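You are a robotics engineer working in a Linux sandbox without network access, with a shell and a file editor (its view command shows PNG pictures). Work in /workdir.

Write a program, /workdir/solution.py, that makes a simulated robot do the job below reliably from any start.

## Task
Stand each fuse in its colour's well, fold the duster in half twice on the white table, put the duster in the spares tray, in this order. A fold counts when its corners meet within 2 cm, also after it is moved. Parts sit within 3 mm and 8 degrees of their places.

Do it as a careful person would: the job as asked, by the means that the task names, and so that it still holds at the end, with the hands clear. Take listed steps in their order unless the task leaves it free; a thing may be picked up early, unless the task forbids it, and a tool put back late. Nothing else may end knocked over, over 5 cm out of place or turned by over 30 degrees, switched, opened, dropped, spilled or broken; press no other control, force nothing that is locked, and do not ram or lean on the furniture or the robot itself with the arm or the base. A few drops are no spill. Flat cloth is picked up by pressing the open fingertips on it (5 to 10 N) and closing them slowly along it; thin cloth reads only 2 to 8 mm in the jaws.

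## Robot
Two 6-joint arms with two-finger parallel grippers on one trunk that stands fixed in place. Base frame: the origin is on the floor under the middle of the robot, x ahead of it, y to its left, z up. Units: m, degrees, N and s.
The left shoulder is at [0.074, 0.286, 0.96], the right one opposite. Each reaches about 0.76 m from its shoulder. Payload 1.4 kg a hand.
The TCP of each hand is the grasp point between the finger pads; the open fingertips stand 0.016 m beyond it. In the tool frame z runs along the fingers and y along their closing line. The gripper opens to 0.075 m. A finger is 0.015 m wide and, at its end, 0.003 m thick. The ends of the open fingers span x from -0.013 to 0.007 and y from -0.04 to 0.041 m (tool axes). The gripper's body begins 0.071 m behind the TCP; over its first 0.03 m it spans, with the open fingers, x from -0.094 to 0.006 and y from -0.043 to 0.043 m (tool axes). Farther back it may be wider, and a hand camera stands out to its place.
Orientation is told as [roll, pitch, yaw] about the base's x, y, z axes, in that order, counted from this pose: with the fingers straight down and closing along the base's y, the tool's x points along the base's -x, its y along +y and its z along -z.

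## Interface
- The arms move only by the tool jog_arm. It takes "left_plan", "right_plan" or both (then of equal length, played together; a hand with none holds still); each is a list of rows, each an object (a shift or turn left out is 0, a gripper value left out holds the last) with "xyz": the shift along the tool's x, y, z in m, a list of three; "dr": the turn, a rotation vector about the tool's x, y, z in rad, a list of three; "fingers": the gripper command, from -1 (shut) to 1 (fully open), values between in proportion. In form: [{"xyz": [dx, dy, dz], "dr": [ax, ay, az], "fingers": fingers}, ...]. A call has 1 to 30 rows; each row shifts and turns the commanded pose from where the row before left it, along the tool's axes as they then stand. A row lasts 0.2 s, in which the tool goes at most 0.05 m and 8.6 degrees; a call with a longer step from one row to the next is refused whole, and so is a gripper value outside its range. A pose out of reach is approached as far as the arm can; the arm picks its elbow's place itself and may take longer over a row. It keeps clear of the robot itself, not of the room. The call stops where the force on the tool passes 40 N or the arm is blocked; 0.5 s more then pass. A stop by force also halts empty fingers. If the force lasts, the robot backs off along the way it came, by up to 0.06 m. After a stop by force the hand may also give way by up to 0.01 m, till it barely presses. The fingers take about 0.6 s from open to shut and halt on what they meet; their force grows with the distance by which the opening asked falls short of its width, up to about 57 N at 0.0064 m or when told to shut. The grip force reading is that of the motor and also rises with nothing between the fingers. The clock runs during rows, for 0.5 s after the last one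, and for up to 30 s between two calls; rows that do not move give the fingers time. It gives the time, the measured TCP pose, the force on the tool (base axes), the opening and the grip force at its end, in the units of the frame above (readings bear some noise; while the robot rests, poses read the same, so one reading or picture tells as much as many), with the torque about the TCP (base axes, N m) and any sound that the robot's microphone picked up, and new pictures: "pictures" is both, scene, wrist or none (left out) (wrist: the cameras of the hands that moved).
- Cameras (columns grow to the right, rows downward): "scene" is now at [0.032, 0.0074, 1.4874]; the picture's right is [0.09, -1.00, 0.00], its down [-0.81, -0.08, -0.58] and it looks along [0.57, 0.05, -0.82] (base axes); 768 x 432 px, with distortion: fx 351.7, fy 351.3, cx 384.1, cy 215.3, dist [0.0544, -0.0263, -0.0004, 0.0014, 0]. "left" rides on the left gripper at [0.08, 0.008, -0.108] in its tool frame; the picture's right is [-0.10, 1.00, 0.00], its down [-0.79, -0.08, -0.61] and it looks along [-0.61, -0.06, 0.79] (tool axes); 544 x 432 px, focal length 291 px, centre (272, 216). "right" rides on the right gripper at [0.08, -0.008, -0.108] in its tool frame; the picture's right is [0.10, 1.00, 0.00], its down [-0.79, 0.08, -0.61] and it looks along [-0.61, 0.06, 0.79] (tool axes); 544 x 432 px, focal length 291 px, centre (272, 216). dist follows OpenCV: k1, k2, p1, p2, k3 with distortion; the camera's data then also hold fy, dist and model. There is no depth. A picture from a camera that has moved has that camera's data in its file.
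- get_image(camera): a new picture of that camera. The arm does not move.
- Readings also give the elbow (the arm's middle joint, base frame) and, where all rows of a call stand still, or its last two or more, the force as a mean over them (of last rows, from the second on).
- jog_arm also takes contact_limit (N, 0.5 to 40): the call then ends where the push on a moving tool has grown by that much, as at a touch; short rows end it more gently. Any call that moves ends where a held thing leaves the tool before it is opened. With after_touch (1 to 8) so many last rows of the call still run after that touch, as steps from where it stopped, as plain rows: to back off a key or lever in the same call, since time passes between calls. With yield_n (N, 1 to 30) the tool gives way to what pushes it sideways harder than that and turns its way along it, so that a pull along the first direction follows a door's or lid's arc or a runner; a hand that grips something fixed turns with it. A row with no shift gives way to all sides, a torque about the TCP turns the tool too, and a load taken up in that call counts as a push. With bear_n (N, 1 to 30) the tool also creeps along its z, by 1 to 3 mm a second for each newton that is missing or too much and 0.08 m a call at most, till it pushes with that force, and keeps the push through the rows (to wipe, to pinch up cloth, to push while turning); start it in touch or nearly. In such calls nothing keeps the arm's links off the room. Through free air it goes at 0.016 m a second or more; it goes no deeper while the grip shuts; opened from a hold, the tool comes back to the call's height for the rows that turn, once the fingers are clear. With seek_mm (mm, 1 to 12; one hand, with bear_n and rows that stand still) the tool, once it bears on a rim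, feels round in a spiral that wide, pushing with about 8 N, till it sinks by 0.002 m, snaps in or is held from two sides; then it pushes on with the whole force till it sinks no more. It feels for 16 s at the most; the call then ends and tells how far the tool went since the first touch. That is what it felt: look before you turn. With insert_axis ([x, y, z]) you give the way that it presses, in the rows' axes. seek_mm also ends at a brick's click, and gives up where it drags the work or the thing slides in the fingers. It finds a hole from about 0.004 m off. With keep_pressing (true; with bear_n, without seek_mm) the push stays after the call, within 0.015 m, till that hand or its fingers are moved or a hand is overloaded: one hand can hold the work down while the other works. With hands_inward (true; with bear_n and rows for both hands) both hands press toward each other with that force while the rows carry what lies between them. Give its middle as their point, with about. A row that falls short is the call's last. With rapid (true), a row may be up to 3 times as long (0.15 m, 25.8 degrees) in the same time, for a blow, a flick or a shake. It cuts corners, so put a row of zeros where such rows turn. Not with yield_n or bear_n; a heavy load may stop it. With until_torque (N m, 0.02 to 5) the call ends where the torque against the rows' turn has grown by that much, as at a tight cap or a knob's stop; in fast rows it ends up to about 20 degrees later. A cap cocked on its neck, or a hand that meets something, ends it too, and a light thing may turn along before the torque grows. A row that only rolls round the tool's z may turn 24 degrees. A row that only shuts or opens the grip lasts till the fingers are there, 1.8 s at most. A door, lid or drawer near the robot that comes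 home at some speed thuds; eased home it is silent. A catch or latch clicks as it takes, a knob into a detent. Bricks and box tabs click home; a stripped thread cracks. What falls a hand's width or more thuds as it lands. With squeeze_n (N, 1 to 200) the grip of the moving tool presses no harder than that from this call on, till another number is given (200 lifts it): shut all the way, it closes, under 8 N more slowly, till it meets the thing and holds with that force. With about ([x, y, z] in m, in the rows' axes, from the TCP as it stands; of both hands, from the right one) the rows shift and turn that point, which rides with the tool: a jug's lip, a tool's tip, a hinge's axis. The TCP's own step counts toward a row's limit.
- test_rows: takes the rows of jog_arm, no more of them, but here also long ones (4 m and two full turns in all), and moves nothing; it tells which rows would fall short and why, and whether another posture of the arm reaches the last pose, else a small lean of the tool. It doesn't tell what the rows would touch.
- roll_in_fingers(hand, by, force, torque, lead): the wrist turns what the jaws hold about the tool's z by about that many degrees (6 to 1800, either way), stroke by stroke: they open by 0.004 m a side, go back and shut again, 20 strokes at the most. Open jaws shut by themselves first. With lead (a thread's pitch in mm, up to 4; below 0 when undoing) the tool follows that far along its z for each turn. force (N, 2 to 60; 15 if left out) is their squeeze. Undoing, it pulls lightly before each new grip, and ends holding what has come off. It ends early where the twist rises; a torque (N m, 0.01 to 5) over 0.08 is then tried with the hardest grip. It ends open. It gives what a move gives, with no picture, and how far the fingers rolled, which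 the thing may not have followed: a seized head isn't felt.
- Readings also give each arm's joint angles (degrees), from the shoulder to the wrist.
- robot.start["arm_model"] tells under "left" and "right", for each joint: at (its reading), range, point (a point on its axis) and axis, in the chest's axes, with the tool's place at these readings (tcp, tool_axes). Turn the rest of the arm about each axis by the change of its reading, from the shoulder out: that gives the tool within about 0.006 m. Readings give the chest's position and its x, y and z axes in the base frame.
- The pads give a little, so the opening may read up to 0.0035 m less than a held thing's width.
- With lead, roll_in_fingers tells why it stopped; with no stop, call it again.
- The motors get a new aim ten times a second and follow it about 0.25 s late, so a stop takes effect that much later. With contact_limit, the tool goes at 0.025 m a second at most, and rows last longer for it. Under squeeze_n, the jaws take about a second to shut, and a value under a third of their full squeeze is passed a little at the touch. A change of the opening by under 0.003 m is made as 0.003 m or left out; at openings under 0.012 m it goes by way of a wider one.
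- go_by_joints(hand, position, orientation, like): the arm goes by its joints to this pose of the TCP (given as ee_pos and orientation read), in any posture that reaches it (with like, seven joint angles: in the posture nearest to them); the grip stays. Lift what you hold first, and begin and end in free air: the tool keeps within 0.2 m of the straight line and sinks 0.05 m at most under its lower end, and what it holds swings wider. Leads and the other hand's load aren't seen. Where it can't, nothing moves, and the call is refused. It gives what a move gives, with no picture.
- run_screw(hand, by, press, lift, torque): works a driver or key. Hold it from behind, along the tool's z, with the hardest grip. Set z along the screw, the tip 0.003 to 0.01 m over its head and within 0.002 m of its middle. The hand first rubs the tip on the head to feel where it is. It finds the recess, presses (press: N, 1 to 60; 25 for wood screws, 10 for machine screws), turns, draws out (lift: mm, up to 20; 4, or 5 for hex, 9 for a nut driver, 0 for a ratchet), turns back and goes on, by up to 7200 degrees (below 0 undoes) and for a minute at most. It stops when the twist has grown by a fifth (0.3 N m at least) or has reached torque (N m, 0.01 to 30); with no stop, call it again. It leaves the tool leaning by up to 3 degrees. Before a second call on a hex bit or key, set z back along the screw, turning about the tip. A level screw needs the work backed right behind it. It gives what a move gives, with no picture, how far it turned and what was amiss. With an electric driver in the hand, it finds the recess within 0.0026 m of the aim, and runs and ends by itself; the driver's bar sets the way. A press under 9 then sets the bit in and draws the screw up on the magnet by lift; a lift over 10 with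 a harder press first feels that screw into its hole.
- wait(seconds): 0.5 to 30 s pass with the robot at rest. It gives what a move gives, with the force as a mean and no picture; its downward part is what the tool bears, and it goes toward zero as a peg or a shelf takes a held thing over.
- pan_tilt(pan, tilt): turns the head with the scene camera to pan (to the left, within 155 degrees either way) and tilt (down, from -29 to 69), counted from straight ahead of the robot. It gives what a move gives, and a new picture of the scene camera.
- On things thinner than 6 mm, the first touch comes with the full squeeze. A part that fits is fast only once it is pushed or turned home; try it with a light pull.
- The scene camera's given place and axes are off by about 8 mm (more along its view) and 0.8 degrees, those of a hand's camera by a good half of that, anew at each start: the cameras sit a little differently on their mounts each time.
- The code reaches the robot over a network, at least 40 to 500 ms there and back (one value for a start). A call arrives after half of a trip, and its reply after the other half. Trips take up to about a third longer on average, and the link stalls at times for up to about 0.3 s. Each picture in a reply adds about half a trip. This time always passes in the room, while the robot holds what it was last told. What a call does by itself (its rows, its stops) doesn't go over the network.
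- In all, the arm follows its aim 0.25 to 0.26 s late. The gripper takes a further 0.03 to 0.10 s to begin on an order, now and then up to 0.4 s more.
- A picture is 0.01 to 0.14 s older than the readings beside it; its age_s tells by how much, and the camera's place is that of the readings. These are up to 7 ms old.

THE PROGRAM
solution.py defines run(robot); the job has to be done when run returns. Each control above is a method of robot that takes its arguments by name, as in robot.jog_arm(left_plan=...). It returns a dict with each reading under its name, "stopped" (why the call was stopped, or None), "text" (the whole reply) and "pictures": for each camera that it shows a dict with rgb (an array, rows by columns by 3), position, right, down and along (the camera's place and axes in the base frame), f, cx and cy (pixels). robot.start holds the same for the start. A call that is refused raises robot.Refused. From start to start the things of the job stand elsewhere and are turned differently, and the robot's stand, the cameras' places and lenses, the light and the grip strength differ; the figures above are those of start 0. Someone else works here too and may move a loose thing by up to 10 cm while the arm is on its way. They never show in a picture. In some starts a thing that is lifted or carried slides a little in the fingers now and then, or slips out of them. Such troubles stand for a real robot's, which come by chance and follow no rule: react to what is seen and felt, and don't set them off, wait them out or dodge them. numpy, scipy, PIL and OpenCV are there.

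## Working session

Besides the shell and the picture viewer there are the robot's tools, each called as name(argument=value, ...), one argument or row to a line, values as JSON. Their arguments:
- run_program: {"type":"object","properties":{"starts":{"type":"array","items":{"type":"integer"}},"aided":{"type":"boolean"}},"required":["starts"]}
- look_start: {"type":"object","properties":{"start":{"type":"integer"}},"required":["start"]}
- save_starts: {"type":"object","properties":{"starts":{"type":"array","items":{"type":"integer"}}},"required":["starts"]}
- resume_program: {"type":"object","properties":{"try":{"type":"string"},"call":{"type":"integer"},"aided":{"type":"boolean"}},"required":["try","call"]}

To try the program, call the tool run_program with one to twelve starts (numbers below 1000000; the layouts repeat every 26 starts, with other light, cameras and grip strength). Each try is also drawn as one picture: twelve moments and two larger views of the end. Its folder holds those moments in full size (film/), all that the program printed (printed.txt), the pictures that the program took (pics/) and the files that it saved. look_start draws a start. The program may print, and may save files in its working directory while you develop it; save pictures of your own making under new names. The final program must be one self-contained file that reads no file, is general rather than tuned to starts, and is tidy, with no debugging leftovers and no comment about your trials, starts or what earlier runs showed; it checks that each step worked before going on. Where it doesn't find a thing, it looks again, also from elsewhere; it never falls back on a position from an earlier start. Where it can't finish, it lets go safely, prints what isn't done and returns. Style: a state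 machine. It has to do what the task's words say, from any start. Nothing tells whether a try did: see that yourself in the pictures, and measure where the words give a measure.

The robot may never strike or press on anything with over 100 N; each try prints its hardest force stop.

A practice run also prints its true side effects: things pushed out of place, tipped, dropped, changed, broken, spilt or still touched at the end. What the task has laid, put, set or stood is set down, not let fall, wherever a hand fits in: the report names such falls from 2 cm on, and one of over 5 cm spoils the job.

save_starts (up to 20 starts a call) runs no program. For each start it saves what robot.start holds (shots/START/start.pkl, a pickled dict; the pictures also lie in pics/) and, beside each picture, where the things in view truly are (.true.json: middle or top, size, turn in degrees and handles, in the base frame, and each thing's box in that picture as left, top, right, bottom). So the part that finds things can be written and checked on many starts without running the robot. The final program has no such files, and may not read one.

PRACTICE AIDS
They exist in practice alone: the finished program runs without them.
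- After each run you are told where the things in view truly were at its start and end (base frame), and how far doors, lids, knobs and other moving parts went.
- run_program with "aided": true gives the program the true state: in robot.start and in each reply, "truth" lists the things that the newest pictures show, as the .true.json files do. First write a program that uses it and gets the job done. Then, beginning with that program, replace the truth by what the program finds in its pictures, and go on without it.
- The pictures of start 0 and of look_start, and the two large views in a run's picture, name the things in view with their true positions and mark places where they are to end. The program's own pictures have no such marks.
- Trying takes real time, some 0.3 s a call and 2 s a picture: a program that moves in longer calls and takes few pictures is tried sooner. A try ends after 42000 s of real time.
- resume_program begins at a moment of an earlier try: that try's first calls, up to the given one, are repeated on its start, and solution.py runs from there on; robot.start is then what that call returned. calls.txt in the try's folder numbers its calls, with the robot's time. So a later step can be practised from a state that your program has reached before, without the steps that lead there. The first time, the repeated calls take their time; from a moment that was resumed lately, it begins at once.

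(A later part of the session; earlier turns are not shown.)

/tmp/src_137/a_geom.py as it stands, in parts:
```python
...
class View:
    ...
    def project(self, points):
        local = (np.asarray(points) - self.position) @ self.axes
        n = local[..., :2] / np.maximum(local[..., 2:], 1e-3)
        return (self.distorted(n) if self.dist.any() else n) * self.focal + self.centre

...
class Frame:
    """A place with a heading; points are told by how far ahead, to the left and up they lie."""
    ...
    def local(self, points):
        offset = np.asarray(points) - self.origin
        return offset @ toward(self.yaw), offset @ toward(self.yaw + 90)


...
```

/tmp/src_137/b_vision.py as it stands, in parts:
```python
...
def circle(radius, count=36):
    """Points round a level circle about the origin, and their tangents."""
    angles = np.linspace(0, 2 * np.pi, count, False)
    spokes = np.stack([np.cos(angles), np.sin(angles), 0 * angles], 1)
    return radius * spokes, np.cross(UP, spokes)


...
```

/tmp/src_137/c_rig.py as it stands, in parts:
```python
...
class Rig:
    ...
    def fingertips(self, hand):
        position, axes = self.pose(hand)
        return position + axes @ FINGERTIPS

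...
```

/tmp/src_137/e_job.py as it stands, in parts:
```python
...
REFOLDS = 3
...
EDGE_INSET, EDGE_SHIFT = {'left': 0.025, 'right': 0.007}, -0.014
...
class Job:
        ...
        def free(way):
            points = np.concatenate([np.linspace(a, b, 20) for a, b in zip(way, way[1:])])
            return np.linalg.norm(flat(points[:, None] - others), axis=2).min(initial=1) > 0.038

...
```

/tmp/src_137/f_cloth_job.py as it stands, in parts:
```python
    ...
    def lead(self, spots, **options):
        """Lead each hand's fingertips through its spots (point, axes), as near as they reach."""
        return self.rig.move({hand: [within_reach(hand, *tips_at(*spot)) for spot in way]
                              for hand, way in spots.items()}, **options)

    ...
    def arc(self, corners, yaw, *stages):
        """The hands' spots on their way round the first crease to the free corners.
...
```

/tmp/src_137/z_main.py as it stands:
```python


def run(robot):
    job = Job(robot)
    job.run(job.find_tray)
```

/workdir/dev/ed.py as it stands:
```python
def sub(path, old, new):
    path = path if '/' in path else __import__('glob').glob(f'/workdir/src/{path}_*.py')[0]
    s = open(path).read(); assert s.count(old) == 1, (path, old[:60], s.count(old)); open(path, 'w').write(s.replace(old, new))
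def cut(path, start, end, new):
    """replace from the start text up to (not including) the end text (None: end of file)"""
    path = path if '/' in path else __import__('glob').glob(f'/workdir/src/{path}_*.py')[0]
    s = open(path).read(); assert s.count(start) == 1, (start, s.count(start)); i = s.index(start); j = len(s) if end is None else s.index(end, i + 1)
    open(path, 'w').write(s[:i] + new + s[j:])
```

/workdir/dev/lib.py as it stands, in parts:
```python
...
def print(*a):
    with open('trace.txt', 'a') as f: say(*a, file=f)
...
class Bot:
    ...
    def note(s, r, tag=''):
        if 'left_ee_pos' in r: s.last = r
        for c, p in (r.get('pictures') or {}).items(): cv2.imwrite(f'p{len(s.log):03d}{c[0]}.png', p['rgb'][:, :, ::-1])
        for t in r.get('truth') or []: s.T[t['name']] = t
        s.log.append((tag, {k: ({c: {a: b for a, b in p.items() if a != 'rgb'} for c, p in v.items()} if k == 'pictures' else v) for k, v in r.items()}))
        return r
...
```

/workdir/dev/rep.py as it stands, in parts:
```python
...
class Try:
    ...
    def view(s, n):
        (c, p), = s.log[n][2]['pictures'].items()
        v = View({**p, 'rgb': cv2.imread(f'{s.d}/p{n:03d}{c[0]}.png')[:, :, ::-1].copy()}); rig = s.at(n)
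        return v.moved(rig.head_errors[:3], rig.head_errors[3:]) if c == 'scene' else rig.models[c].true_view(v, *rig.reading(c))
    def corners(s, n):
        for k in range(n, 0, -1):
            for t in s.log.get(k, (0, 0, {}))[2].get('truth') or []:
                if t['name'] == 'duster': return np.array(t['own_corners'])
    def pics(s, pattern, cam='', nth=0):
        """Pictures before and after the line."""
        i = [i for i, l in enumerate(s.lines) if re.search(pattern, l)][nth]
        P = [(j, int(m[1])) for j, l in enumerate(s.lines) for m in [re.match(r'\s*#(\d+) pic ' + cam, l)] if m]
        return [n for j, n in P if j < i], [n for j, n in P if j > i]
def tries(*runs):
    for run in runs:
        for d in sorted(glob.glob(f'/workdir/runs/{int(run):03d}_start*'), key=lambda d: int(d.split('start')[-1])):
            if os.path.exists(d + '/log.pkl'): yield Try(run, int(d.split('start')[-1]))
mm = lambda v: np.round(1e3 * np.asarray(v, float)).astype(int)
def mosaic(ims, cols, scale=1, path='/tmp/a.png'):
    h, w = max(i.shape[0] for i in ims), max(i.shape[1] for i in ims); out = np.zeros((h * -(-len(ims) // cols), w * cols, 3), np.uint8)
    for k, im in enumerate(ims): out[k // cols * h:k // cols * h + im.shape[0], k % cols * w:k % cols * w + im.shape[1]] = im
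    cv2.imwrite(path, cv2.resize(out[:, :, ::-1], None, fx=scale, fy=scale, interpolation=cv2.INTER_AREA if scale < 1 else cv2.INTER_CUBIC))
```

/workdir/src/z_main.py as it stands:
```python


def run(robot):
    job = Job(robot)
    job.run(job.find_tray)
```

```bash
cd /workdir && awk '/place_strip/{p=1} p' runs/137_start1603/trace.txt | cut -c1-200 | head -90; cat dev/rep.py | head -60
```

```text
#132 t=220 place_strip
  #134 pic left
  corner left ([313.2 331.1 740.1], [-9 4 0], 3, 0.8884)
  #135 pic right
  corner right ([276.4 -37 738.9], [-5 -6 0], -3, 0.8284)
   arrive {left: [-1.1332 -1.5932 -1.9197]} ([-0.2 -0.2 0.1])
   arrive {left: [1.7835 -1.0535 1.443]} ([-0.1 0.4 0.2])
   pressed {left: ([-4.4 -0.5 -1.8], 5.8)}
  #141 pic left
   pinned 4 
TRUTH [[306 342 2] [291 -23 10] [287 -29 1] [318 346 1]] top 19 | 0-3 [-13 -1 1] 1-2 [5 5 9] 2-3 [-127 -354 0] spread 376
TRUTH [[306 341 3] [291 -23 10] [287 -29 1] [318 345 1]] top 19 | 0-3 [-13 -1 2] 1-2 [5 5 9] 2-3 [-127 -353 0] spread 375
  #145 pic left
   stroked 
   arrive {left: [0.7701 -0.2695 -0.7403], right: [-0.3637 -0.1147 0.162]} ([0.3 0.4 0.5], [-0.1 0.2 -0.5])
TRUTH [[306 341 3] [295 -22 11] [291 -28 1] [318 345 1]] top 19 | 0-3 [-13 -1 2] 1-2 [5 5 10] 2-3 [-123 -353 0] spread 374
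   pressed {left: ([-4.1 -0.2 -3.4], 4.8), right: ([-2.4 -0.8 0.8], 8)}
TRUTH [[306 341 3] [296 -22 11] [291 -28 1] [318 345 1]] top 19 | 0-3 [-13 -1 2] 1-2 [6 5 10] 2-3 [-123 -353 0] spread 374
   pressed {left: ([-4.1 -0.6 -3.4], 6), right: ([-1.5 -1.5 1.2], 6.3)}
TRUTH [[285 445 1] [395 95 13] [391 88 1] [296 452 1]] top 19 | 0-3 [-12 -4 0] 1-2 [6 6 12] 2-3 [-2 -376 0] spread 376
TRUTH [[283 443 3] [389 93 11] [387 88 1] [293 450 1]] top 19 | 0-3 [-11 -4 2] 1-2 [3 4 10] 2-3 [-3 -374 0] spread 374
#153 t=255 raise_end
  #156 pic left
  corner left ([550.1 125.6 744.1], [-9 -1 0], 0, 0.9194)
  #157 pic right
  corner right ([377.6 80.1 740.9], [-7 0 0], 0, 0.863)
   arrive {left: [-2.369 -0.7628 -4.5816]} ([-0 -0.4 0])
   arrive {left: [0.3076 -1.0394 0.6646]} ([0 0.1 -0])
   pressed {left: ([-8.1 2.8 -4.8], 6.5)}
   pressed {left: ([-8.1 2.8 -4.9], 7.3)}
TRUTH [[288 423 3] [420 81 8] [427 81 1] [297 432 1]] top 29 | 0-3 [-11 -6 2] 1-2 [-7 2 7] 2-3 [35 -373 0] spread 374
   closed {left: (4.9, 10, [-1 -11 -0])}
TRUTH [[288 423 3] [444 98 9] [442 93 1] [297 432 1]] top 57 | 0-3 [-11 -6 2] 1-2 [3 4 8] 2-3 [52 -365 0] spread 369
#165 t=276 take_corners
  #166 pic right
  corner right ([425.7 80.4 740.9], [34 -6 0], 12, 0.2585)
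  #167 pic right
   end [0.4231 0.084 0.7369] seen-true [-10 -8 -2] 0.045
   arrive {right: [0.6832 -0.2635 1.8315]} ([-0.5 -0 0])
   pressed {right: ([0.5 -0.5 3], 2.7)}
TRUTH [[288 423 3] [440 114 13] [444 112 1] [297 432 1]] top 60 | 0-3 [-11 -6 2] 1-2 [-3 3 12] 2-3 [59 -347 0] spread 352
  #173 pic right
   slid [6 -5 0] seen-true [-10 -5 -2] true-tip [-22 -26 1]
TRUTH [[288 423 3] [428 118 29] [441 121 3] [297 432 1]] top 64 | 0-3 [-11 -6 2] 1-2 [-13 0 26] 2-3 [59 -338 2] spread 343
  #175 pic right
TRUTH [[288 423 3] [427 118 29] [441 120 4] [297 432 1]] top 64 | 0-3 [-11 -6 2] 1-2 [-14 2 25] 2-3 [58 -339 3] spread 344
   slid [-1 -2 -3] seen-true [-7 -6 -5] true-tip [-13 -22 -17]
TRUTH [[288 423 3] [423 109 23] [408 125 8] [297 432 1]] top 60 | 0-3 [-11 -6 2] 1-2 [10 -19 15] 2-3 [28 -325 7] spread 347
  #177 pic right
   slid [-2 -1 -1] seen-true [4 -3 -9] true-tip [-14 -5 5]
TRUTH [[288 423 3] [429 108 18] [412 122 6] [297 432 1]] top 60 | 0-3 [-11 -6 2] 1-2 [13 -18 12] 2-3 [31 -329 5] spread 350
  #179 pic right
   slid [-2 1 1] seen-true [3 -14 -7] true-tip [-20 7 2]
TRUTH [[288 423 3] [436 105 30] [417 118 17] [297 432 1]] top 54 | 0-3 [-11 -6 2] 1-2 [15 -17 13] 2-3 [35 -334 16] spread 356
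  #182 pic right
  #183 pic scene
   closed {right: (2.2, 0)}  rel tips [[-9 -15 11] [-24 3 -2]]
#183 t=292 drop_step
TRUTH [[288 423 3] [434 103 27] [415 115 15] [297 432 1]] top 53 | 0-3 [-11 -6 2] 1-2 [15 -17 12] 2-3 [32 -337 14] spread 357
TRUTH [[288 423 3] [426 92 21] [406 113 5] [297 432 1]] top 35 | 0-3 [-11 -6 2] 1-2 [14 -25 16] 2-3 [23 -336 4] spread 364
TRUTH [[288 423 3] [409 112 76] [406 110 64] [297 432 1]] top 76 | 0-3 [-11 -6 2] 1-2 [3 1 12] 2-3 [22 -339 63] spread 347
#186 t=296 survey_duster
TRUTH [[288 423 3] [403 77 8] [404 78 1] [297 432 1]] top 19 | 0-3 [-11 -6 2] 1-2 [-1 -1 7] 2-3 [12 -370 0] spread 371
  #189 pic scene
survey [0.3974 0.0643 0.7361] 16.76 size 0.1896 0.3693 1.003
#189 t=305 place_strip
  #191 pic left
  corner left ([284.3 419.5 735.2], [-9 5 0], 0, 0.851)
  #192 pic right
  corner right ([403.8 62.8 738.9], [2 -8 0], 0, 0.5164)
   arrive {left: [-0.2719 -0.1229 -0.425]} ([-0.4 0.3 0.1])
   pressed {left: ([-3.2 -1.3 2.7], 8)}
  #197 pic left
   pinned 4 
TRUTH [[268 422 3] [404 79 8] [404 80 1] [277 431 1]] top 19 | 0-3 [-11 -6 2] 1-2 [0 -1 7] 2-3 [32 -372 0] spread 374
TRUTH [[269 421 5] [404 79 8] [404 80 1] [277 431 1]] top 19 | 0-3 [-10 -8 4] 1-2 [0 -1 7] 2-3 [32 -372 0] spread 374
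  #201 pic left
   stroked 
   arrive {left: [-1.1057 -2.4599 -1.4417], right: [-0.7156 -1.2356 -4.9091]} ([0.3 -0.1 0.3], [0.1 0.2 -0.5])
   arrive {left: [2.5311 -0.8296 1.7664], right: [0.724 2.75 4.1634]} ([0.2 0.2 0.2], [-0.6 -0 0])
TRUTH [[268 421 5] [406 79 7] [406 81 1] [277 430 1]] top 19 | 0-3 [-11 -6 4] 1-2 [-1 -2 6] 2-3 [34 -370 0] spread 374
   pressed {left: ([-4 -1.2 1.7], 3.9), right: ([-2.4 -0.3 -2.4], 5.2)}
TRUTH [[271 439 4] [397 95 7] [398 96 1] [280 449 1]] top 18 | 0-3 [-11 -7 3] 1-2 [-1 -1 6] 2-3 [23 -372 0] spread 373
TRUTH [[272 440 5] [397 95 8] [398 96 1] [280 449 1]] top 18 | 0-3 [-10 -7 4] 1-2 [-1 -1 7] 2-3 [23 -372 0] spread 373
#209 t=338 raise_end
  #212 pic left
  corner left ([567.3 145 739.2], [8 18 0], 3, 0.7249)
  #213 pic right
  corner right ([390 84.7 740.9], [5 5 0], 0, 0.7704)
   arrive {left: [-0.9393 1.4456 -3.1726]} ([-0.4 -0.3 -0.1])
"""Offline access to a try: T = Try(run, start); T.view(n), T.corners(n), T.tips(hand, n), T.job(state)"""
import glob, re, pickle, sys, os
src = ''.join(open(f).read() for f in sorted(glob.glob('/workdir/src/[a-y]_*.py'))) + open('/workdir/dev/wrap.py').read()
exec(src, globals())
def note(*a): pass
class Try:
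    def __init__(s, run, start):
        s.d = f'/workdir/runs/{int(run):03d}_start{start}'; s.start = start; s.run = run
        s.log = pickle.load(open(s.d + '/log.pkl', 'rb')); s.trace = open(s.d + '/trace.txt').read(); s.lines = s.trace.split('\n')
        s.states = [l.split() for l in open(s.d + '/states.txt')]
        s.rig = Rig.__new__(Rig); s.rig.__dict__.update(_load(s.states[-1][2])[2])
    def job(s, name, k=0):
        j = Job.__new__(Job); j.__dict__.update(_load([r for r in s.states if r[1] == name][k][2])[1]); j.rig = s.rig; return j
    def at(s, n):
        r = {}
        for k in range(max(1, n - 6), n + 1): r.update(s.log.get(k, (0, 0, {}))[2])
        s.rig.reply = r; return s.rig
    def view(s, n):
        (c, p), = s.log[n][2]['pictures'].items()
        v = View({**p, 'rgb': cv2.imread(f'{s.d}/p{n:03d}{c[0]}.png')[:, :, ::-1].copy()}); rig = s.at(n)
        return v.moved(rig.head_errors[:3], rig.head_errors[3:]) if c == 'scene' else rig.models[c].true_view(v, *rig.reading(c))
    def corners(s, n):
        for k in range(n, 0, -1):
            for t in s.log.get(k, (0, 0, {}))[2].get('truth') or []:
                if t['name'] == 'duster': return np.array(t['own_corners'])
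    def pics(s, pattern, cam='', nth=0):
        """Pictures before and after the line."""
        i = [i for i, l in enumerate(s.lines) if re.search(pattern, l)][nth]
        P = [(j, int(m[1])) for j, l in enumerate(s.lines) for m in [re.match(r'\s*#(\d+) pic ' + cam, l)] if m]
        return [n for j, n in P if j < i], [n for j, n in P if j > i]
def tries(*runs):
    for run in runs:
        for d in sorted(glob.glob(f'/workdir/runs/{int(run):03d}_start*'), key=lambda d: int(d.split('start')[-1])):
            if os.path.exists(d + '/log.pkl'): yield Try(run, int(d.split('start')[-1]))
mm = lambda v: np.round(1e3 * np.asarray(v, float)).astype(int)
def mosaic(ims, cols, scale=1, path='/tmp/a.png'):
    h, w = max(i.shape[0] for i in ims), max(i.shape[1] for i in ims); out = np.zeros((h * -(-len(ims) // cols), w * cols, 3), np.uint8)
    for k, im in enumerate(ims): out[k // cols * h:k // cols * h + im.shape[0], k % cols * w:k % cols * w + im.shape[1]] = im
    cv2.imwrite(path, cv2.resize(out[:, :, ::-1], None, fx=scale, fy=scale, interpolation=cv2.INTER_AREA if scale < 1 else cv2.INTER_CUBIC))
```

```bash
cd /workdir && awk '/^#209/{p=1} p' runs/137_start1603/trace.txt | grep -v "arrive\|pic " | cut -c1-170 | head -60
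```

```text
#209 t=338 raise_end
  corner left ([567.3 145 739.2], [8 18 0], 3, 0.7249)
  corner right ([390 84.7 740.9], [5 5 0], 0, 0.7704)
   pressed {left: ([-7.3 2.2 -0.7], 8.8)}
TRUTH [[286 422 5] [431 85 8] [438 87 2] [293 432 1]] top 34 | 0-3 [-9 -8 4] 1-2 [-7 0 6] 2-3 [51 -371 1] spread 374
   closed {left: (3, 12, [2 -13 1])}
TRUTH [[285 422 6] [436 99 30] [439 98 28] [293 432 1]] top 59 | 0-3 [-10 -8 5] 1-2 [-3 2 2] 2-3 [55 -360 27] spread 366
#219 t=357 take_corners
TRUTH [[285 422 6] [436 99 30] [440 98 28] [293 432 1]] top 59 | 0-3 [-10 -8 5] 1-2 [-4 2 2] 2-3 [56 -361 27] spread 366
  corner right None
TRUTH [[285 422 6] [436 99 30] [439 98 28] [293 432 1]] top 59 | 0-3 [-10 -8 5] 1-2 [-3 2 2] 2-3 [55 -360 27] spread 366
   end [0.4152 0.0832 0.7369] seen-true [-12 19 -29] 0.024
TRUTH [[285 422 6] [436 100 30] [439 98 28] [293 432 1]] top 59 | 0-3 [-10 -8 5] 1-2 [-2 3 2] 2-3 [55 -360 27] spread 366
TRUTH [[285 422 6] [436 99 30] [439 98 28] [293 432 1]] top 59 | 0-3 [-10 -8 5] 1-2 [-3 2 2] 2-3 [55 -360 27] spread 366
   pressed {right: ([0.8 -0.2 1.7], 3.1)}
TRUTH [[285 422 6] [436 100 31] [439 98 28] [293 432 1]] top 58 | 0-3 [-10 -8 5] 1-2 [-2 3 3] 2-3 [55 -360 27] spread 366
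   slid [8 -8 0] seen-true [-4 8 -29] true-tip [-50 -37 29]
TRUTH [[285 422 6] [431 103 41] [436 101 39] [293 432 1]] top 62 | 0-3 [-10 -8 5] 1-2 [-4 3 2] 2-3 [52 -357 38] spread 363
TRUTH [[285 422 6] [431 102 40] [436 101 38] [293 432 1]] top 62 | 0-3 [-10 -8 5] 1-2 [-5 2 2] 2-3 [52 -357 37] spread 362
   slid [1 -2 -5] seen-true [4 3 -39] true-tip [-41 -40 20]
TRUTH [[285 422 6] [430 102 41] [436 100 36] [293 432 1]] top 60 | 0-3 [-10 -8 5] 1-2 [-5 3 5] 2-3 [52 -358 35] spread 363
TRUTH [[285 422 6] [430 102 42] [435 100 36] [293 432 1]] top 60 | 0-3 [-10 -8 5] 1-2 [-4 3 6] 2-3 [51 -357 35] spread 363
   slid [3 -1 0] seen-true [-22 44 -37] true-tip [9 -36 33]
TRUTH [[285 422 6] [430 102 41] [435 100 37] [293 432 1]] top 60 | 0-3 [-10 -8 5] 1-2 [-4 3 4] 2-3 [51 -357 36] spread 363
   slid [-1 2 2] seen-true [25 -19 -38] true-tip [4 -22 33]
TRUTH [[285 422 6] [447 99 23] [447 101 20] [293 432 1]] top 54 | 0-3 [-10 -8 5] 1-2 [-1 -2 3] 2-3 [63 -360 19] spread 368
   closed {right: (3, 0)}  rel tips [[8 -25 5] [9 -23 2]]
#237 t=375 fold_over
TRUTH [[355 101 5] [516 -107 185] [519 -109 184] [361 111 1]] top 185 | 0-3 [-8 -8 4] 1-2 [-2 3 1] 2-3 [96 -253 183] spread 327
   stack [0.3493 0.0997 0.7391] 23.39 (0.05258, -0.2583) rel tips [[18 5 39] [20 2 38]]
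TRUTH [[355 103 5] [427 44 101] [430 47 103] [361 112 1]] top 110 | 0-3 [-8 -7 4] 1-2 [-4 -2 -2] 2-3 [50 -81 102] spread 139
   near (-0.002049, -0.04) 
   left (0.045, 0.002271)
TRUTH [[354 103 5] [396 100 45] [397 104 46] [361 112 1]] top 57 | 0-3 [-9 -7 4] 1-2 [-2 -4 -1] 2-3 [33 -17 45] spread 59
   edge (0.14, -0.000428)
TRUTH [[355 103 5] [400 108 37] [402 113 39] [361 112 1]] top 54 | 0-3 [-8 -7 4] 1-2 [-3 -4 -2] 2-3 [40 -10 38] spread 59
TRUTH [[354 103 5] [398 115 36] [400 120 37] [361 112 1]] top 55 | 0-3 [-9 -7 4] 1-2 [-3 -4 -1] 2-3 [40 -2 36] spread 59
TRUTH [[354 102 5] [397 115 32] [399 120 33] [361 112 1]] top 52 | 0-3 [-9 -8 4] 1-2 [-3 -4 -1] 2-3 [39 -2 32] spread 56
   aimed {left: [499.5 105.9 763.8], right: [406.4 77.4 759.5]} 
   landed rel tips [[1 39 13] [4 43 14]]
TRUTH [[354 102 6] [397 115 32] [399 120 33] [361 112 1]] top 46 | 0-3 [-9 -8 5] 1-2 [-3 -4 -1] 2-3 [39 -2 32] spread 55
   released 
   alone rel tips [[1 39 13] [4 43 14]]
TRUTH [[354 102 5] [392 114 28] [390 108 38] [361 112 1]] top 44 | 0-3 [-9 -8 4] 1-2 [3 5 -10] 2-3 [27 -11 37] spread 49
TRUTH [[348 105 4] [376 121 20] [371 115 29] [355 114 1]] top 43 | 0-3 [-9 -7 3] 1-2 [6 5 -9] 2-3 [16 -3 28] spread 36
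   released 
#256 t=402 smooth_corner
TRUTH [[348 105 4] [376 121 20] [371 115 28] [355 114 1]] top 41 | 0-3 [-9 -7 3] 1-2 [6 5 -8] 2-3 [16 -3 27] spread 36
TRUTH [[348 105 4] [376 121 20] [371 116 28] [355 114 1]] top 41 | 0-3 [-9 -7 3] 1-2 [6 4 -8] 2-3 [16 -2 27] spread 36
TRUTH [[348 105 4] [375 125 17] [369 119 26] [355 114 1]] top 38 | 0-3 [-9 -7 3] 1-2 [7 4 -9] 2-3 [15 1 25] spread 36
   pressed {left: ([-4.2 0.2 1.9], 7.6)}
   pinned 14 
TRUTH [[353 101 2] [365 132 1] [373 116 7] [361 110 1]] top 38 | 0-3 [-10 -7 1] 1-2 [-4 18 -6] 2-3 [13 3 6] spread 33
   stroked 
#267 t=423 survey_duster
survey [0.4114 -0.0706 0.7361] 20.38 size 0.1899 0.1929 0.9704
   in tray ([0.4558 201.436], [259.311 457.251])
#269 t=427 place_square
   pressed {left: ([-4.3 2.8 2.9], 6.4)}
TRUTH [[372 153 2] [387 183 1] [393 166 7] [380 161 1]] top 36 | 0-3 [-10 -6 1] 1-2 [-1 18 -6] 2-3 [14 1 6] spread 34
```

```bash
cd /workdir && cat > dev/f50.py <<'E'
"""how far the crease pinch draws the corners"""
exec(open('/workdir/dev/rep.py').read())
sp=lambda e: int(round(1e3*max(np.linalg.norm(a-b) for a in e for b in e)))
rows=[]
for T in tries(*sys.argv[1:]):
    cur=None
    for i,l in enumerate(T.lines):
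        m=re.match(r'#(\d+) t=\S+ (\w+)',l)
        if m and m[2]=='raise_end': cur=dict(run=T.run,start=T.start,E0=T.corners(int(m[1]))); st='raise'
        if not cur: continue
        if l.startswith('   closed {left') and st=='raise': cur['w']=float(re.search(r'\(([\d.]+)',l)[1])
        if m and m[2]=='take_corners':
            E=T.corners(int(m[1])); cur['d']=mm(Frame(cur['E0'][2],15).local(E[2])).tolist(); cur['z']=mm(E[[1,2],2]-0.74).tolist(); st='take'
        if l.startswith('   end ['): cur['est']=l.split()[-1]
        if l.startswith('   closed {right') and st=='take': cur['held']=re.search(r'\(([\d.]+)',l)[1]; cur['rel']=l.split('rel tips')[1]; st='x'
        if m and m[2] in('place_square','drop_step') and 'd' in cur:
            cur['res']=sp(T.corners(int(m[1]))) if m[2]=='place_square' else 'drop'; rows.append(cur); cur=None
for r in sorted(rows,key=lambda r:r['d'][0]): print(r['run'],r['start'],'w',r.get('w'),'d',r['d'],'z',r['z'],'est',r.get('est'),'held',r.get('held'),r.get('rel'),'=',r['res'])
E
python dev/f50.py $(seq 117 137) > /tmp/o.txt; wc -l /tmp/o.txt; awk 'NR%4==0' /tmp/o.txt | head -25; echo; tail -22 /tmp/o.txt
```

```text
59 /tmp/o.txt
122 1462 w 7.5 d [11, -1] z [16, 5] est 0.01425 held 2.4  [[-24 -20 8] [-27 -24 9]] = 14
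132 1569 w 4.5 d [13, 7] z [6, 42] est 0.0183 held 2.9  [[-15 -28 12] [-9 -28 11]] = 22
132 1562 w 10.7 d [16, -7] z [31, 1] est 0.01794 held 1.9  [[-9 50 8] [-9 -27 24]] = drop
128 2054 w 5.0 d [18, -5] z [13, 5] est 0.01894 held 2.7  [[-4 -24 5] [-7 -30 6]] = 11
128 2077 w 6.7 d [21, -8] z [11, 1] est 0.01984 held 2.5  [[-8 -17 17] [-10 -27 18]] = 13
122 1459 w 6.6 d [22, -5] z [22, 16] est 0.02703 held 2.6  [[-23 -21 8] [-27 -28 9]] = 28
120 1367 w 6.8 d [23, -5] z [13, 3] est 0.02159 held 2.6  [[-7 -32 10] [-10 -37 11]] = 11
122 1466 w 7.0 d [24, -2] z [8, 1] est 0.02083 held 2.6  [[-24 -2 13] [-22 -13 12]] = 11
122 1458 w 7.3 d [25, -7] z [7, 1] est 0.01871 held 2.5  [[-4 -25 19] [-4 -29 17]] = 12
137 1607 w 6.3 d [25, -7] z [12, 1] est 0.02378 held 2.9  [[-8 -18 7] [-9 -23 7]] = 11
120 1352 w 7.0 d [27, -19] z [10, 1] est 0.02282 held 2.7  [[-5 -27 13] [-10 12 -13]] = 54
137 1611 w 6.3 d [27, -5] z [10, 1] est 0.02445 held 2.4  [[-11 -14 13] [-14 -20 13]] = 11
128 2024 w 7.2 d [31, -7] z [7, 1] est 0.02543 held 2.5  [[-2 -31 13] [-7 -35 13]] = 7
120 1373 w 4.5 d [34, -9] z [6, 1] est 0.02643 held 2.5  [[-6 -27 10] [-9 -31 10]] = 8

128 2043 w 6.8 d [25, -12] z [8, 1] est 0.01889 held 2.7  [[-3 -35 11] [-5 -37 11]] = 16
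137 1600 w 7.4 d [25, -9] z [10, 1] est 0.01993 held 2.6  [[-9 -34 16] [-9 -39 14]] = 19
137 1607 w 6.3 d [25, -7] z [12, 1] est 0.02378 held 2.9  [[-8 -18 7] [-9 -23 7]] = 11
122 1464 w 4.7 d [26, -12] z [23, 12] est 0.03028 held 2.6  [[-20 -25 14] [-26 -31 15]] = 14
128 2065 w 7.3 d [26, -6] z [6, 1] est 0.02062 held 2.7  [[-11 -19 7] [-13 -23 6]] = 5
137 1610 w 4.5 d [26, -5] z [8, 1] est 0.02113 held 2.6  [[-3 -32 9] [-7 -36 9]] = 16
120 1352 w 7.0 d [27, -19] z [10, 1] est 0.02282 held 2.7  [[-5 -27 13] [-10 12 -13]] = 54
120 1354 w 7.4 d [27, -11] z [10, 1] est 0.02238 held 2.3  [[5 -35 19] [3 -39 19]] = 16
120 1362 w 6.9 d [27, -7] z [8, 1] est 0.02074 held 2.7  [[-19 -16 14] [-24 -17 14]] = 7
122 1479 w 6.1 d [27, -4] z [9, 1] est 0.02384 held 2.5  [[-21 -18 21] [-22 -21 20]] = 14
137 1611 w 6.3 d [27, -5] z [10, 1] est 0.02445 held 2.4  [[-11 -14 13] [-14 -20 13]] = 11
120 1287 w 7.6 d [28, -10] z [8, 1] est 0.02297 held 2.5  [[-18 -29 19] [-17 -37 18]] = 17
128 2030 w 6.9 d [29, -12] z [10, 1] est 0.0232 held 2.5  [[0 -37 20] [-5 -43 21]] = 16
137 1606 w 4.4 d [30, -7] z [7, 1] est 0.02429 held 2.6  [[-9 -28 12] [-11 -32 11]] = 11
128 2024 w 7.2 d [31, -7] z [7, 1] est 0.02543 held 2.5  [[-2 -31 13] [-7 -35 13]] = 7
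120 1369 w 7.8 d [32, -12] z [7, 1] est 0.02555 held 2.7  [[-9 -18 10] [-15 -17 11]] = 13
122 1463 w 6.3 d [32, -14] z [7, 1] est 0.02434 held 2.6  [[-2 -31 13] [-6 -35 13]] = 15
137 1605 w 7.7 d [32, -7] z [10, 1] est 0.02818 held 2.6  [[-34 -25 14] [-37 -31 14]] = 13
120 1373 w 4.5 d [34, -9] z [6, 1] est 0.02643 held 2.5  [[-6 -27 10] [-9 -31 10]] = 8
137 1608 w 6.9 d [34, -7] z [8, 1] est 0.02837 held 2.5  [[1 -35 2] [-9 -37 5]] = 15
137 1603 w 3.0 d [40, -9] z [30, 28] est 0.024 held 3  [[8 -25 5] [9 -23 2]] = 33
137 1603 w 4.9 d [54, -9] z [9, 1] est 0.045 held 2.2  [[-9 -15 11] [-24 3 -2]] = drop
```

```bash
cd /workdir && cat dev/sq.py; cat src/d_cloth_vision.py
```

```text
"""sq.py which RUNS: top views of the folded square (which: table | tray), 1.25 px per mm"""
exec(open('/workdir/dev/rep.py').read())
import json
def views(d):
    out=[]
    for f in sorted(glob.glob(d+'/pics/*scene.png')):
        j=json.load(open(f[:-4]+'.json')); out.append((f,j))
    return out
def mk(f,j):
    j=dict(j); j.setdefault('f',j.get('fx')); return View({**j,'rgb':cv2.imread(f)[:,:,::-1].copy()})
ims=[]
for run in sys.argv[2:]:
    for d in sorted(glob.glob(f'/workdir/runs/{int(run):03d}_start*')):
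        V=views(d); f,j=V[-1] if sys.argv[1]=='tray' else None or V[-1]
        if sys.argv[1]=='table':
            for f,j in V[::-1][2:]:
                o=Outline(mk(f,j),np.array([.5,0,.745]),.6)
                if o.area>0.028 and o.plan.points[o.mask].mean(0)[1]>-0.1: break
        v=mk(f,j); o=Outline(v,np.array([.5,0,.748]),.6)
        fr,dp,w=o.box(12)
        g=np.array([[fr.point(a,b) for b in np.arange(.215,-.015,-.001)] for a in np.arange(.215,-.015,-.001)])
        im=np.ascontiguousarray(v.sample(g)).astype(np.uint8); cv2.putText(im,d[-4:],(150,222),0,.6,(0,0,255),2); ims.append(im)
mosaic(ims,6,1.1)


# ------------------------------------------------------------------------------------ the duster

class Corner:
    """A square corner of the duster's outline: its tip, the way that it points, and how plain it is."""

    def __init__(self, tip, bearing, plainness=1.0):
        self.tip, self.bearing, self.plainness = np.asarray(tip, float), float(bearing), plainness

    def inside(self, depth):
        return self.tip - depth * toward(self.bearing)


class Outline:
    """The duster as one picture shows it, laid onto a level plane."""

    def __init__(self, view, middle, half=0.45, cell=0.0015):
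        self.plan = Plan(middle, half, cell)
        self.rgb, self.seen = view.sample(self.plan.points), view.shows(self.plan.points, 2)
        red, _, blue = np.moveaxis(view.rgb.astype(np.float32), 2, 0)
        masks = colour_masks(view.rgb)
        glaring = masks['yellow'] & (red > 225)     # overexposed orange turns yellow
        orange = ndimage.binary_dilation((masks['orange'] | glaring) & (blue < 0.7 * red))
        warmth = view.sample(self.plan.points, (red - blue) * orange) * self.seen
        plain = cv2.dilate(warmth, np.ones((7, 7), np.uint8))
        labels, _ = ndimage.label((warmth > 0.5 * plain) & (warmth > 25))
        sizes = np.bincount(labels.ravel(), warmth.ravel() ** 2, minlength=2)[1:]
        self.mask = ndimage.binary_fill_holes(labels == 1 + sizes.argmax())
        self.area = self.mask.sum() * cell ** 2
        rims = cv2.findContours(self.mask.astype(np.uint8), cv2.RETR_EXTERNAL, cv2.CHAIN_APPROX_NONE)[0]
        cells = rims[0][:, 0] if rims else np.zeros((0, 2), int)
        self.rim = self.plan.point(cells)
        self.edge = self.rim[ndimage.binary_erosion(self.seen, iterations=3)[cells[:, 1], cells[:, 0]]]

    def corners(self, side=0.03):
        """The places where two straight edges of this length meet squarely, the plainest first."""
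        count, found = int(side / self.plan.cell), []
        if len(self.rim) < 6 * count:
            return found
        before, after = np.roll(self.rim, count, 0) - self.rim, np.roll(self.rim, -count, 0) - self.rim
        bend = np.arctan2(np.cross(before, after)[:, 2], (before * after).sum(1)) % (2 * np.pi)
        for index in np.nonzero((bend == ndimage.minimum_filter1d(bend, count, mode='wrap'))
                                & (bend < 2.2))[0]:
            lines = []
            for way in (-1, 1):
                points = self.rim[(index + way * np.arange(3, count + 1)) % len(self.rim), :2]
                _, spread, axes = np.linalg.svd(points - points.mean(0), full_matrices=False)
                along = axes[0] * np.sign(axes[0] @ (points[-1] - points[0]))
                lines.append((points.mean(0), along, spread[1] / np.sqrt(len(points))))
            (first, one, rough), (second, other, rougher) = lines
            angle = np.degrees(np.arccos(np.clip(one @ other, -1, 1)))
            if abs(angle - 90) < 35:
                tip = first + one * np.linalg.solve(np.array([one, -other]).T, second - first)[0]
                tip = at_level(tip, self.rim[0, 2])
                misfit = np.array([(angle - 90) / 20, rough / 0.0012, rougher / 0.0012,
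                                   gap(tip, self.rim[index]) / 0.006])
                found.append(Corner(tip, heading(-one - other), np.exp(-0.5 * misfit @ misfit)))
        return sorted(found, key=lambda corner: -corner.plainness)

    def plainest_pair(self):
        """The two plainest corners that may share an edge and that the hands get at, or None."""
        pairs = [dict(zip(HANDS, sorted(pair, key=lambda corner: -corner.tip[1])))
                 for pair in itertools.combinations(self.corners(), 2)
                 if gap(pair[0].tip, pair[1].tip) < DUSTER_SIDE + 0.03]
        pairs = [pair for pair in pairs
                 if all(abs(heading(pair[hand].tip - ARM_BASE[hand])) < 62 for hand in HANDS)]
        return max(pairs, default=None, key=lambda pair: np.prod([c.plainness for c in pair.values()]))

    def square_corner(self, guess, play=0):
        """The corner near a guess and turned from it by no more than play (degrees), or None."""
        fits = [self.fitted(Corner(guess.tip, guess.bearing + by)) for by in range(-play, play + 1, 3)]
        return max(filter(None, fits), default=None,
                   key=lambda corner: corner.plainness - 0.005 * abs(corner.bearing - guess.bearing))

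    def fitted(self, guess, reach=0.045):
        """The corner near a guess, as its two edges place it, even if its tip is bent; or None."""
        rim = self.edge[np.linalg.norm(flat(self.edge - guess.tip), axis=1) < reach]
        if len(rim) < 20:
            return None
        tip = rim[np.argmax(rim @ toward(guess.bearing))]
        normals, scatters, lengths = (toward(guess.bearing + 45), toward(guess.bearing - 45)), [], []
        for _ in range(2):
            for normal, along in (normals, normals[::-1]):
                out, back = (self.edge - tip) @ normal, (tip - self.edge) @ along
                edge = out[(back > 0.008) & (back < 0.032) & (np.abs(out) < 0.014)]
                if len(edge) < 0.012 / self.plan.cell:
                    return None
                shift = np.median(edge)
                tip = tip + shift * normal
                scatters.append(np.median(np.abs(edge - shift)))
                lengths.append(np.exp(-((out - shift)[(back > 0) & (back < 0.07)] / 0.003) ** 2).sum())
        plainness = sum(lengths[2:]) * self.plan.cell / 0.14
        return Corner(tip, guess.bearing, plainness) if max(scatters[2:]) < 0.003 else None

    def farthest(self, bearing):
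        return Corner(self.rim[np.argmax(self.rim @ toward(bearing))], bearing)

    def near_edge(self, yaw):
        """The edge that faces the robot: its middle, its length, and how crooked it is."""
        left, right = (self.farthest(yaw + 135 * SIDE[hand]).tip for hand in HANDS)
        edge = Frame((left + right) / 2, heading(left - right) - 90)
        depth, along = edge.local(self.rim)
        near = depth[(depth < 0.06) & (np.abs(along) < 0.165)]
        return edge, gap(left, right), np.ptp(near) if len(near) else np.inf

    def border(self, point, bearing):
        """Where the cloth ends, going from a point on it along a bearing; None if that isn't seen."""
        way = Frame(point, bearing)
        depth, left = way.local(self.edge)
        ahead = depth[(np.abs(left) < 0.015) & (depth > 0)]
        return way.point(np.median(ahead), 0) if len(ahead) else None

    def across(self, point, bearing):
        """How long the cloth is along a bearing, through a point on it; None if that isn't seen."""
        ends = [self.border(point, bearing + by) for by in (0, 180)]
        return None if any(end is None for end in ends) else gap(*ends)

    def left_end(self, yaw):
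        """The near left corner of a strip that is turned near to a yaw, as its edges place it."""
        tip = Frame(self.farthest(yaw + 135).tip, yaw)
        points = [self.border(tip.point(depth, left), yaw + by) for depth, left, by in (
            (0.045, -0.04, 90), (0.15, -0.04, 90), (0.04, -0.11, 180), (0.04, -0.03, 180))]
        if any(point is None for point in points):
            return tip
        yaw = (heading(points[1] - points[0]) + heading(points[3] - points[2]) - 90) / 2
        end = Frame((points[0] + points[1]) / 2, yaw)
        return Frame(end.point(end.local(points[3])[0], 0), yaw)

    def box(self, yaw):
        """The rectangle that fits, turned near to a yaw: its near right corner, depth and width."""
        yaw += wrapped(cv2.minAreaRect(self.rim[:, :2].astype(np.float32))[2] - yaw, 90)
        middle = Frame(self.plan.points[self.mask].mean(0), yaw)
        local = middle.local(self.rim)
        (near, far), (right, left) = [
            [np.median(out[(way * out > 0) & (np.abs(along) <= 0.7 * np.abs(along).max())])
             for way in (-1, 1)] for out, along in (local, local[::-1])]
        return Frame(middle.point(near, right), yaw), far - near, left - right


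def jaws(point, axes, opening, rise):
    """The point between the fingertips, and their axes, where the lower one is over a point."""
    return point + axes[:, 1] * (opening + 0.0046) / 2 + rise * UP, axes


class Pinch:
    """A way of taking flat cloth: one fingertip pins it down while the outer one sweeps in to it.

    outer is 1 for the finger on the hand's left, -1 for the other, and 0 if both are to sweep."""
    OPENING, FORCE = 0.052, 7

    def __init__(self, hand, pin, yaw, outer, layers=1):
        self.thickness = layers * PRESSED_LAYER
        self.pin, self.yaw, self.outer = pin + self.thickness * UP, yaw, outer
        for self.lean in range(0, 51, 2):
            spots = self.spot(self.OPENING), self.spot(self.OPENING, 0.025), self.spot(0.02)
            if all(reachable(hand, *tips_at(*spot), elbow=30) for spot in spots):
                break

    def spot(self, opening, rise=0.0):
        """The point between the fingertips, and axes tilted to keep the outer one on the table."""
        span = opening + 0.0046
        tilt = min(np.degrees((self.thickness + 0.00125) / span) - 1, 11)
        axes = stance(self.yaw, self.lean, self.outer * tilt)
        return self.pin + self.outer * axes[:, 1] * span / 2 + rise * UP, axes
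```

```bash
cd /workdir && cat > dev/f51.py <<'E'
"""right camera after release"""
exec(open('/workdir/dev/rep.py').read())
ims=[]
for run,st in [(120,1352),(122,1459),(137,1603),(132,1569),(137,1600),(137,1604),(128,2024),(137,1606),(128,2065)]:
    T=Try(run,st); n=T.pics('released','right',-1)[0][-1]; v=T.view(n); im=v.rgb.copy()
    for k,p in enumerate(v.project(T.corners(n))): cv2.circle(im,tuple(int(x) for x in p),2,[(255,0,0),(0,255,0),(0,0,255),(0,0,0)][k],-1)
    cv2.putText(im,str(st),(5,25),0,.8,(0,0,255),2); ims.append(im)
mosaic(ims,3,0.9)
E
python dev/f51.py
```

```text
(no output)
```

View /tmp/a.png

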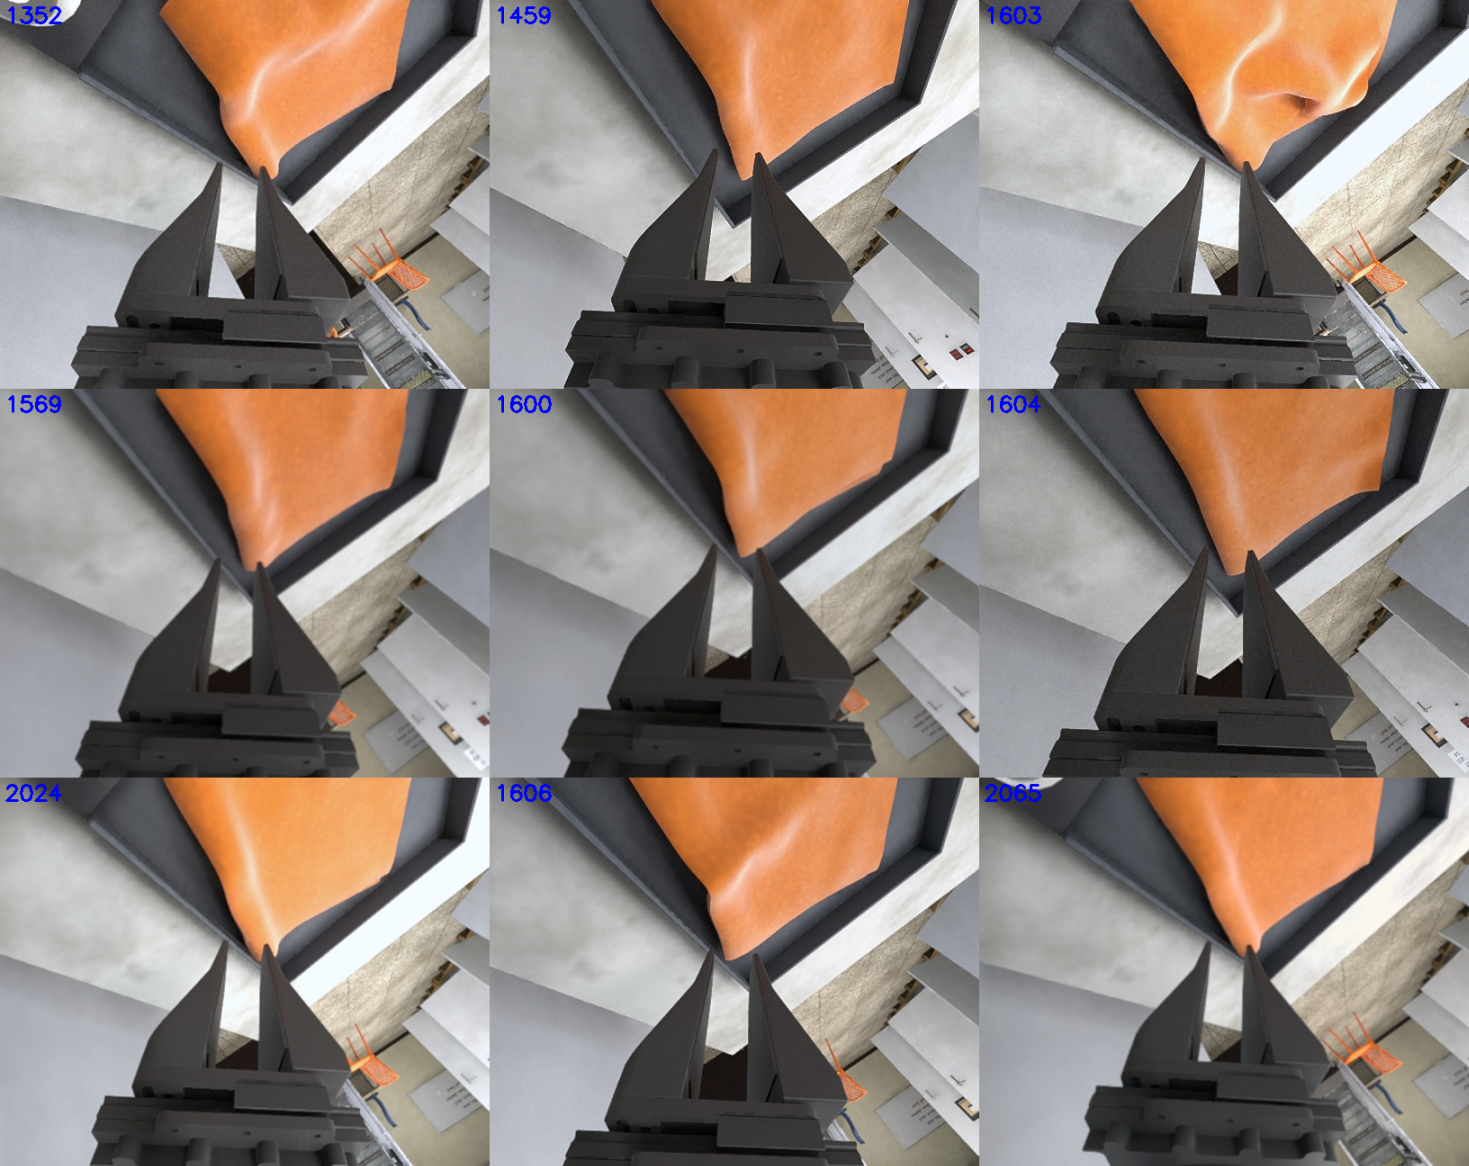

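```bash
cd /workdir && sed -i "s/'right',-1)/'right',-2)/" dev/f51.py && python dev/f51.py
```

```text
(no output)
```

View /tmp/a.png

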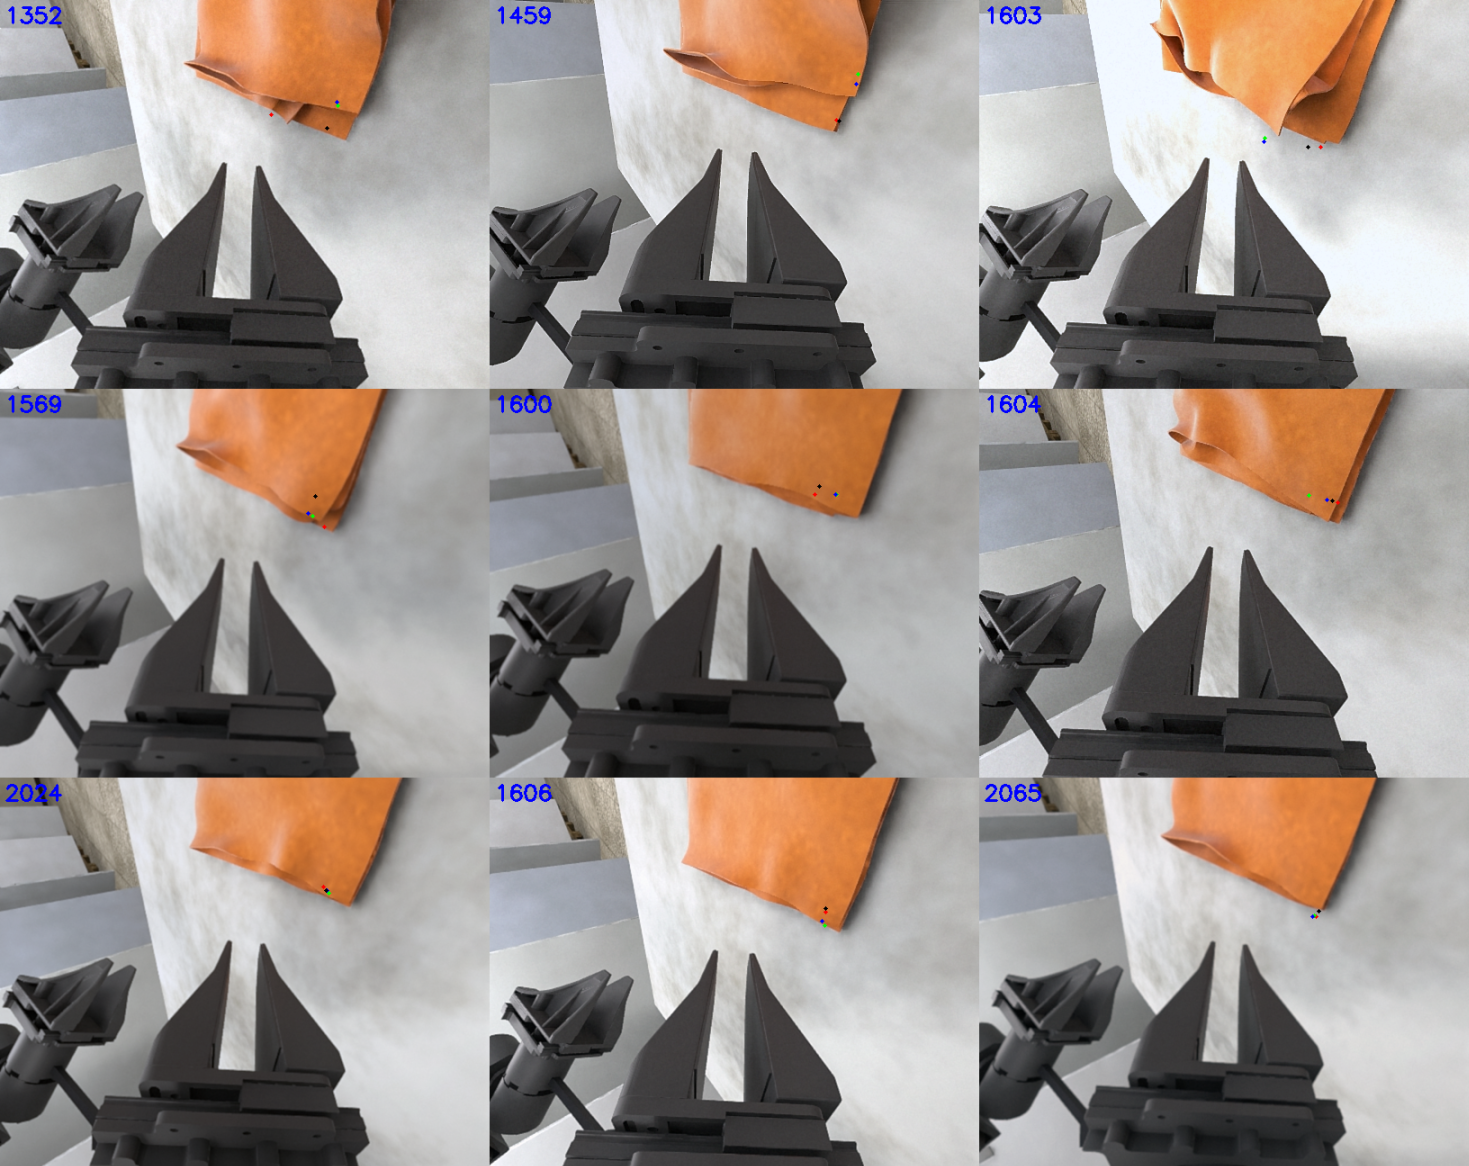

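```bash
cd /workdir && grep "est 0.024 " /tmp/o.txt; PYTHONPATH=dev python - <<'E'
from ed import sub
sub('e',"""REFOLDS = 3
EDGE_TURN = {'left': 16, 'right': 0}
""","")
sub('e',"""EDGE_INSET, EDGE_SHIFT = {'left': 0.025, 'right': 0.007}, -0.014
""","""EDGE_INSET, EDGE_SHIFT = {'left': 0.025, 'right': 0.002}, -0.016
# How far the line of each pinch is turned off its corner's diagonal (degrees, to the left).
EDGE_TURN = {'left': 16, 'right': 0}
""")
sub('f',"< REFOLDS:","< 3:")
sub('f',"""        drawn, seen = edge.local(self.rig.fingertips('left'))[0], {}
        self.lead(self.arc(free, yaw, (88, 0.031), (107, 0.02), (124, 0.014)), step=0.016)
""","""        self.lead(self.arc(free, yaw, (88, 0.031), (107, 0.02), (124, 0.014)), step=0.016)
        seen = {}
""")
sub('f',"""        note('   Lc', round(1e3 * (drawn - edge.local(free['left'].tip)[0])))
""","")
E
python dev/build.py extra=w1 && V=0 python dev/mock.py 3 c | tail -3
```

```text
137 1603 w 3.0 d [40, -9] z [30, 28] est 0.024 held 3  [[8 -25 5] [9 -23 2]] = 33
2142 lines
Not done: stand the fuses in their wells
time 7.596108436584473
```

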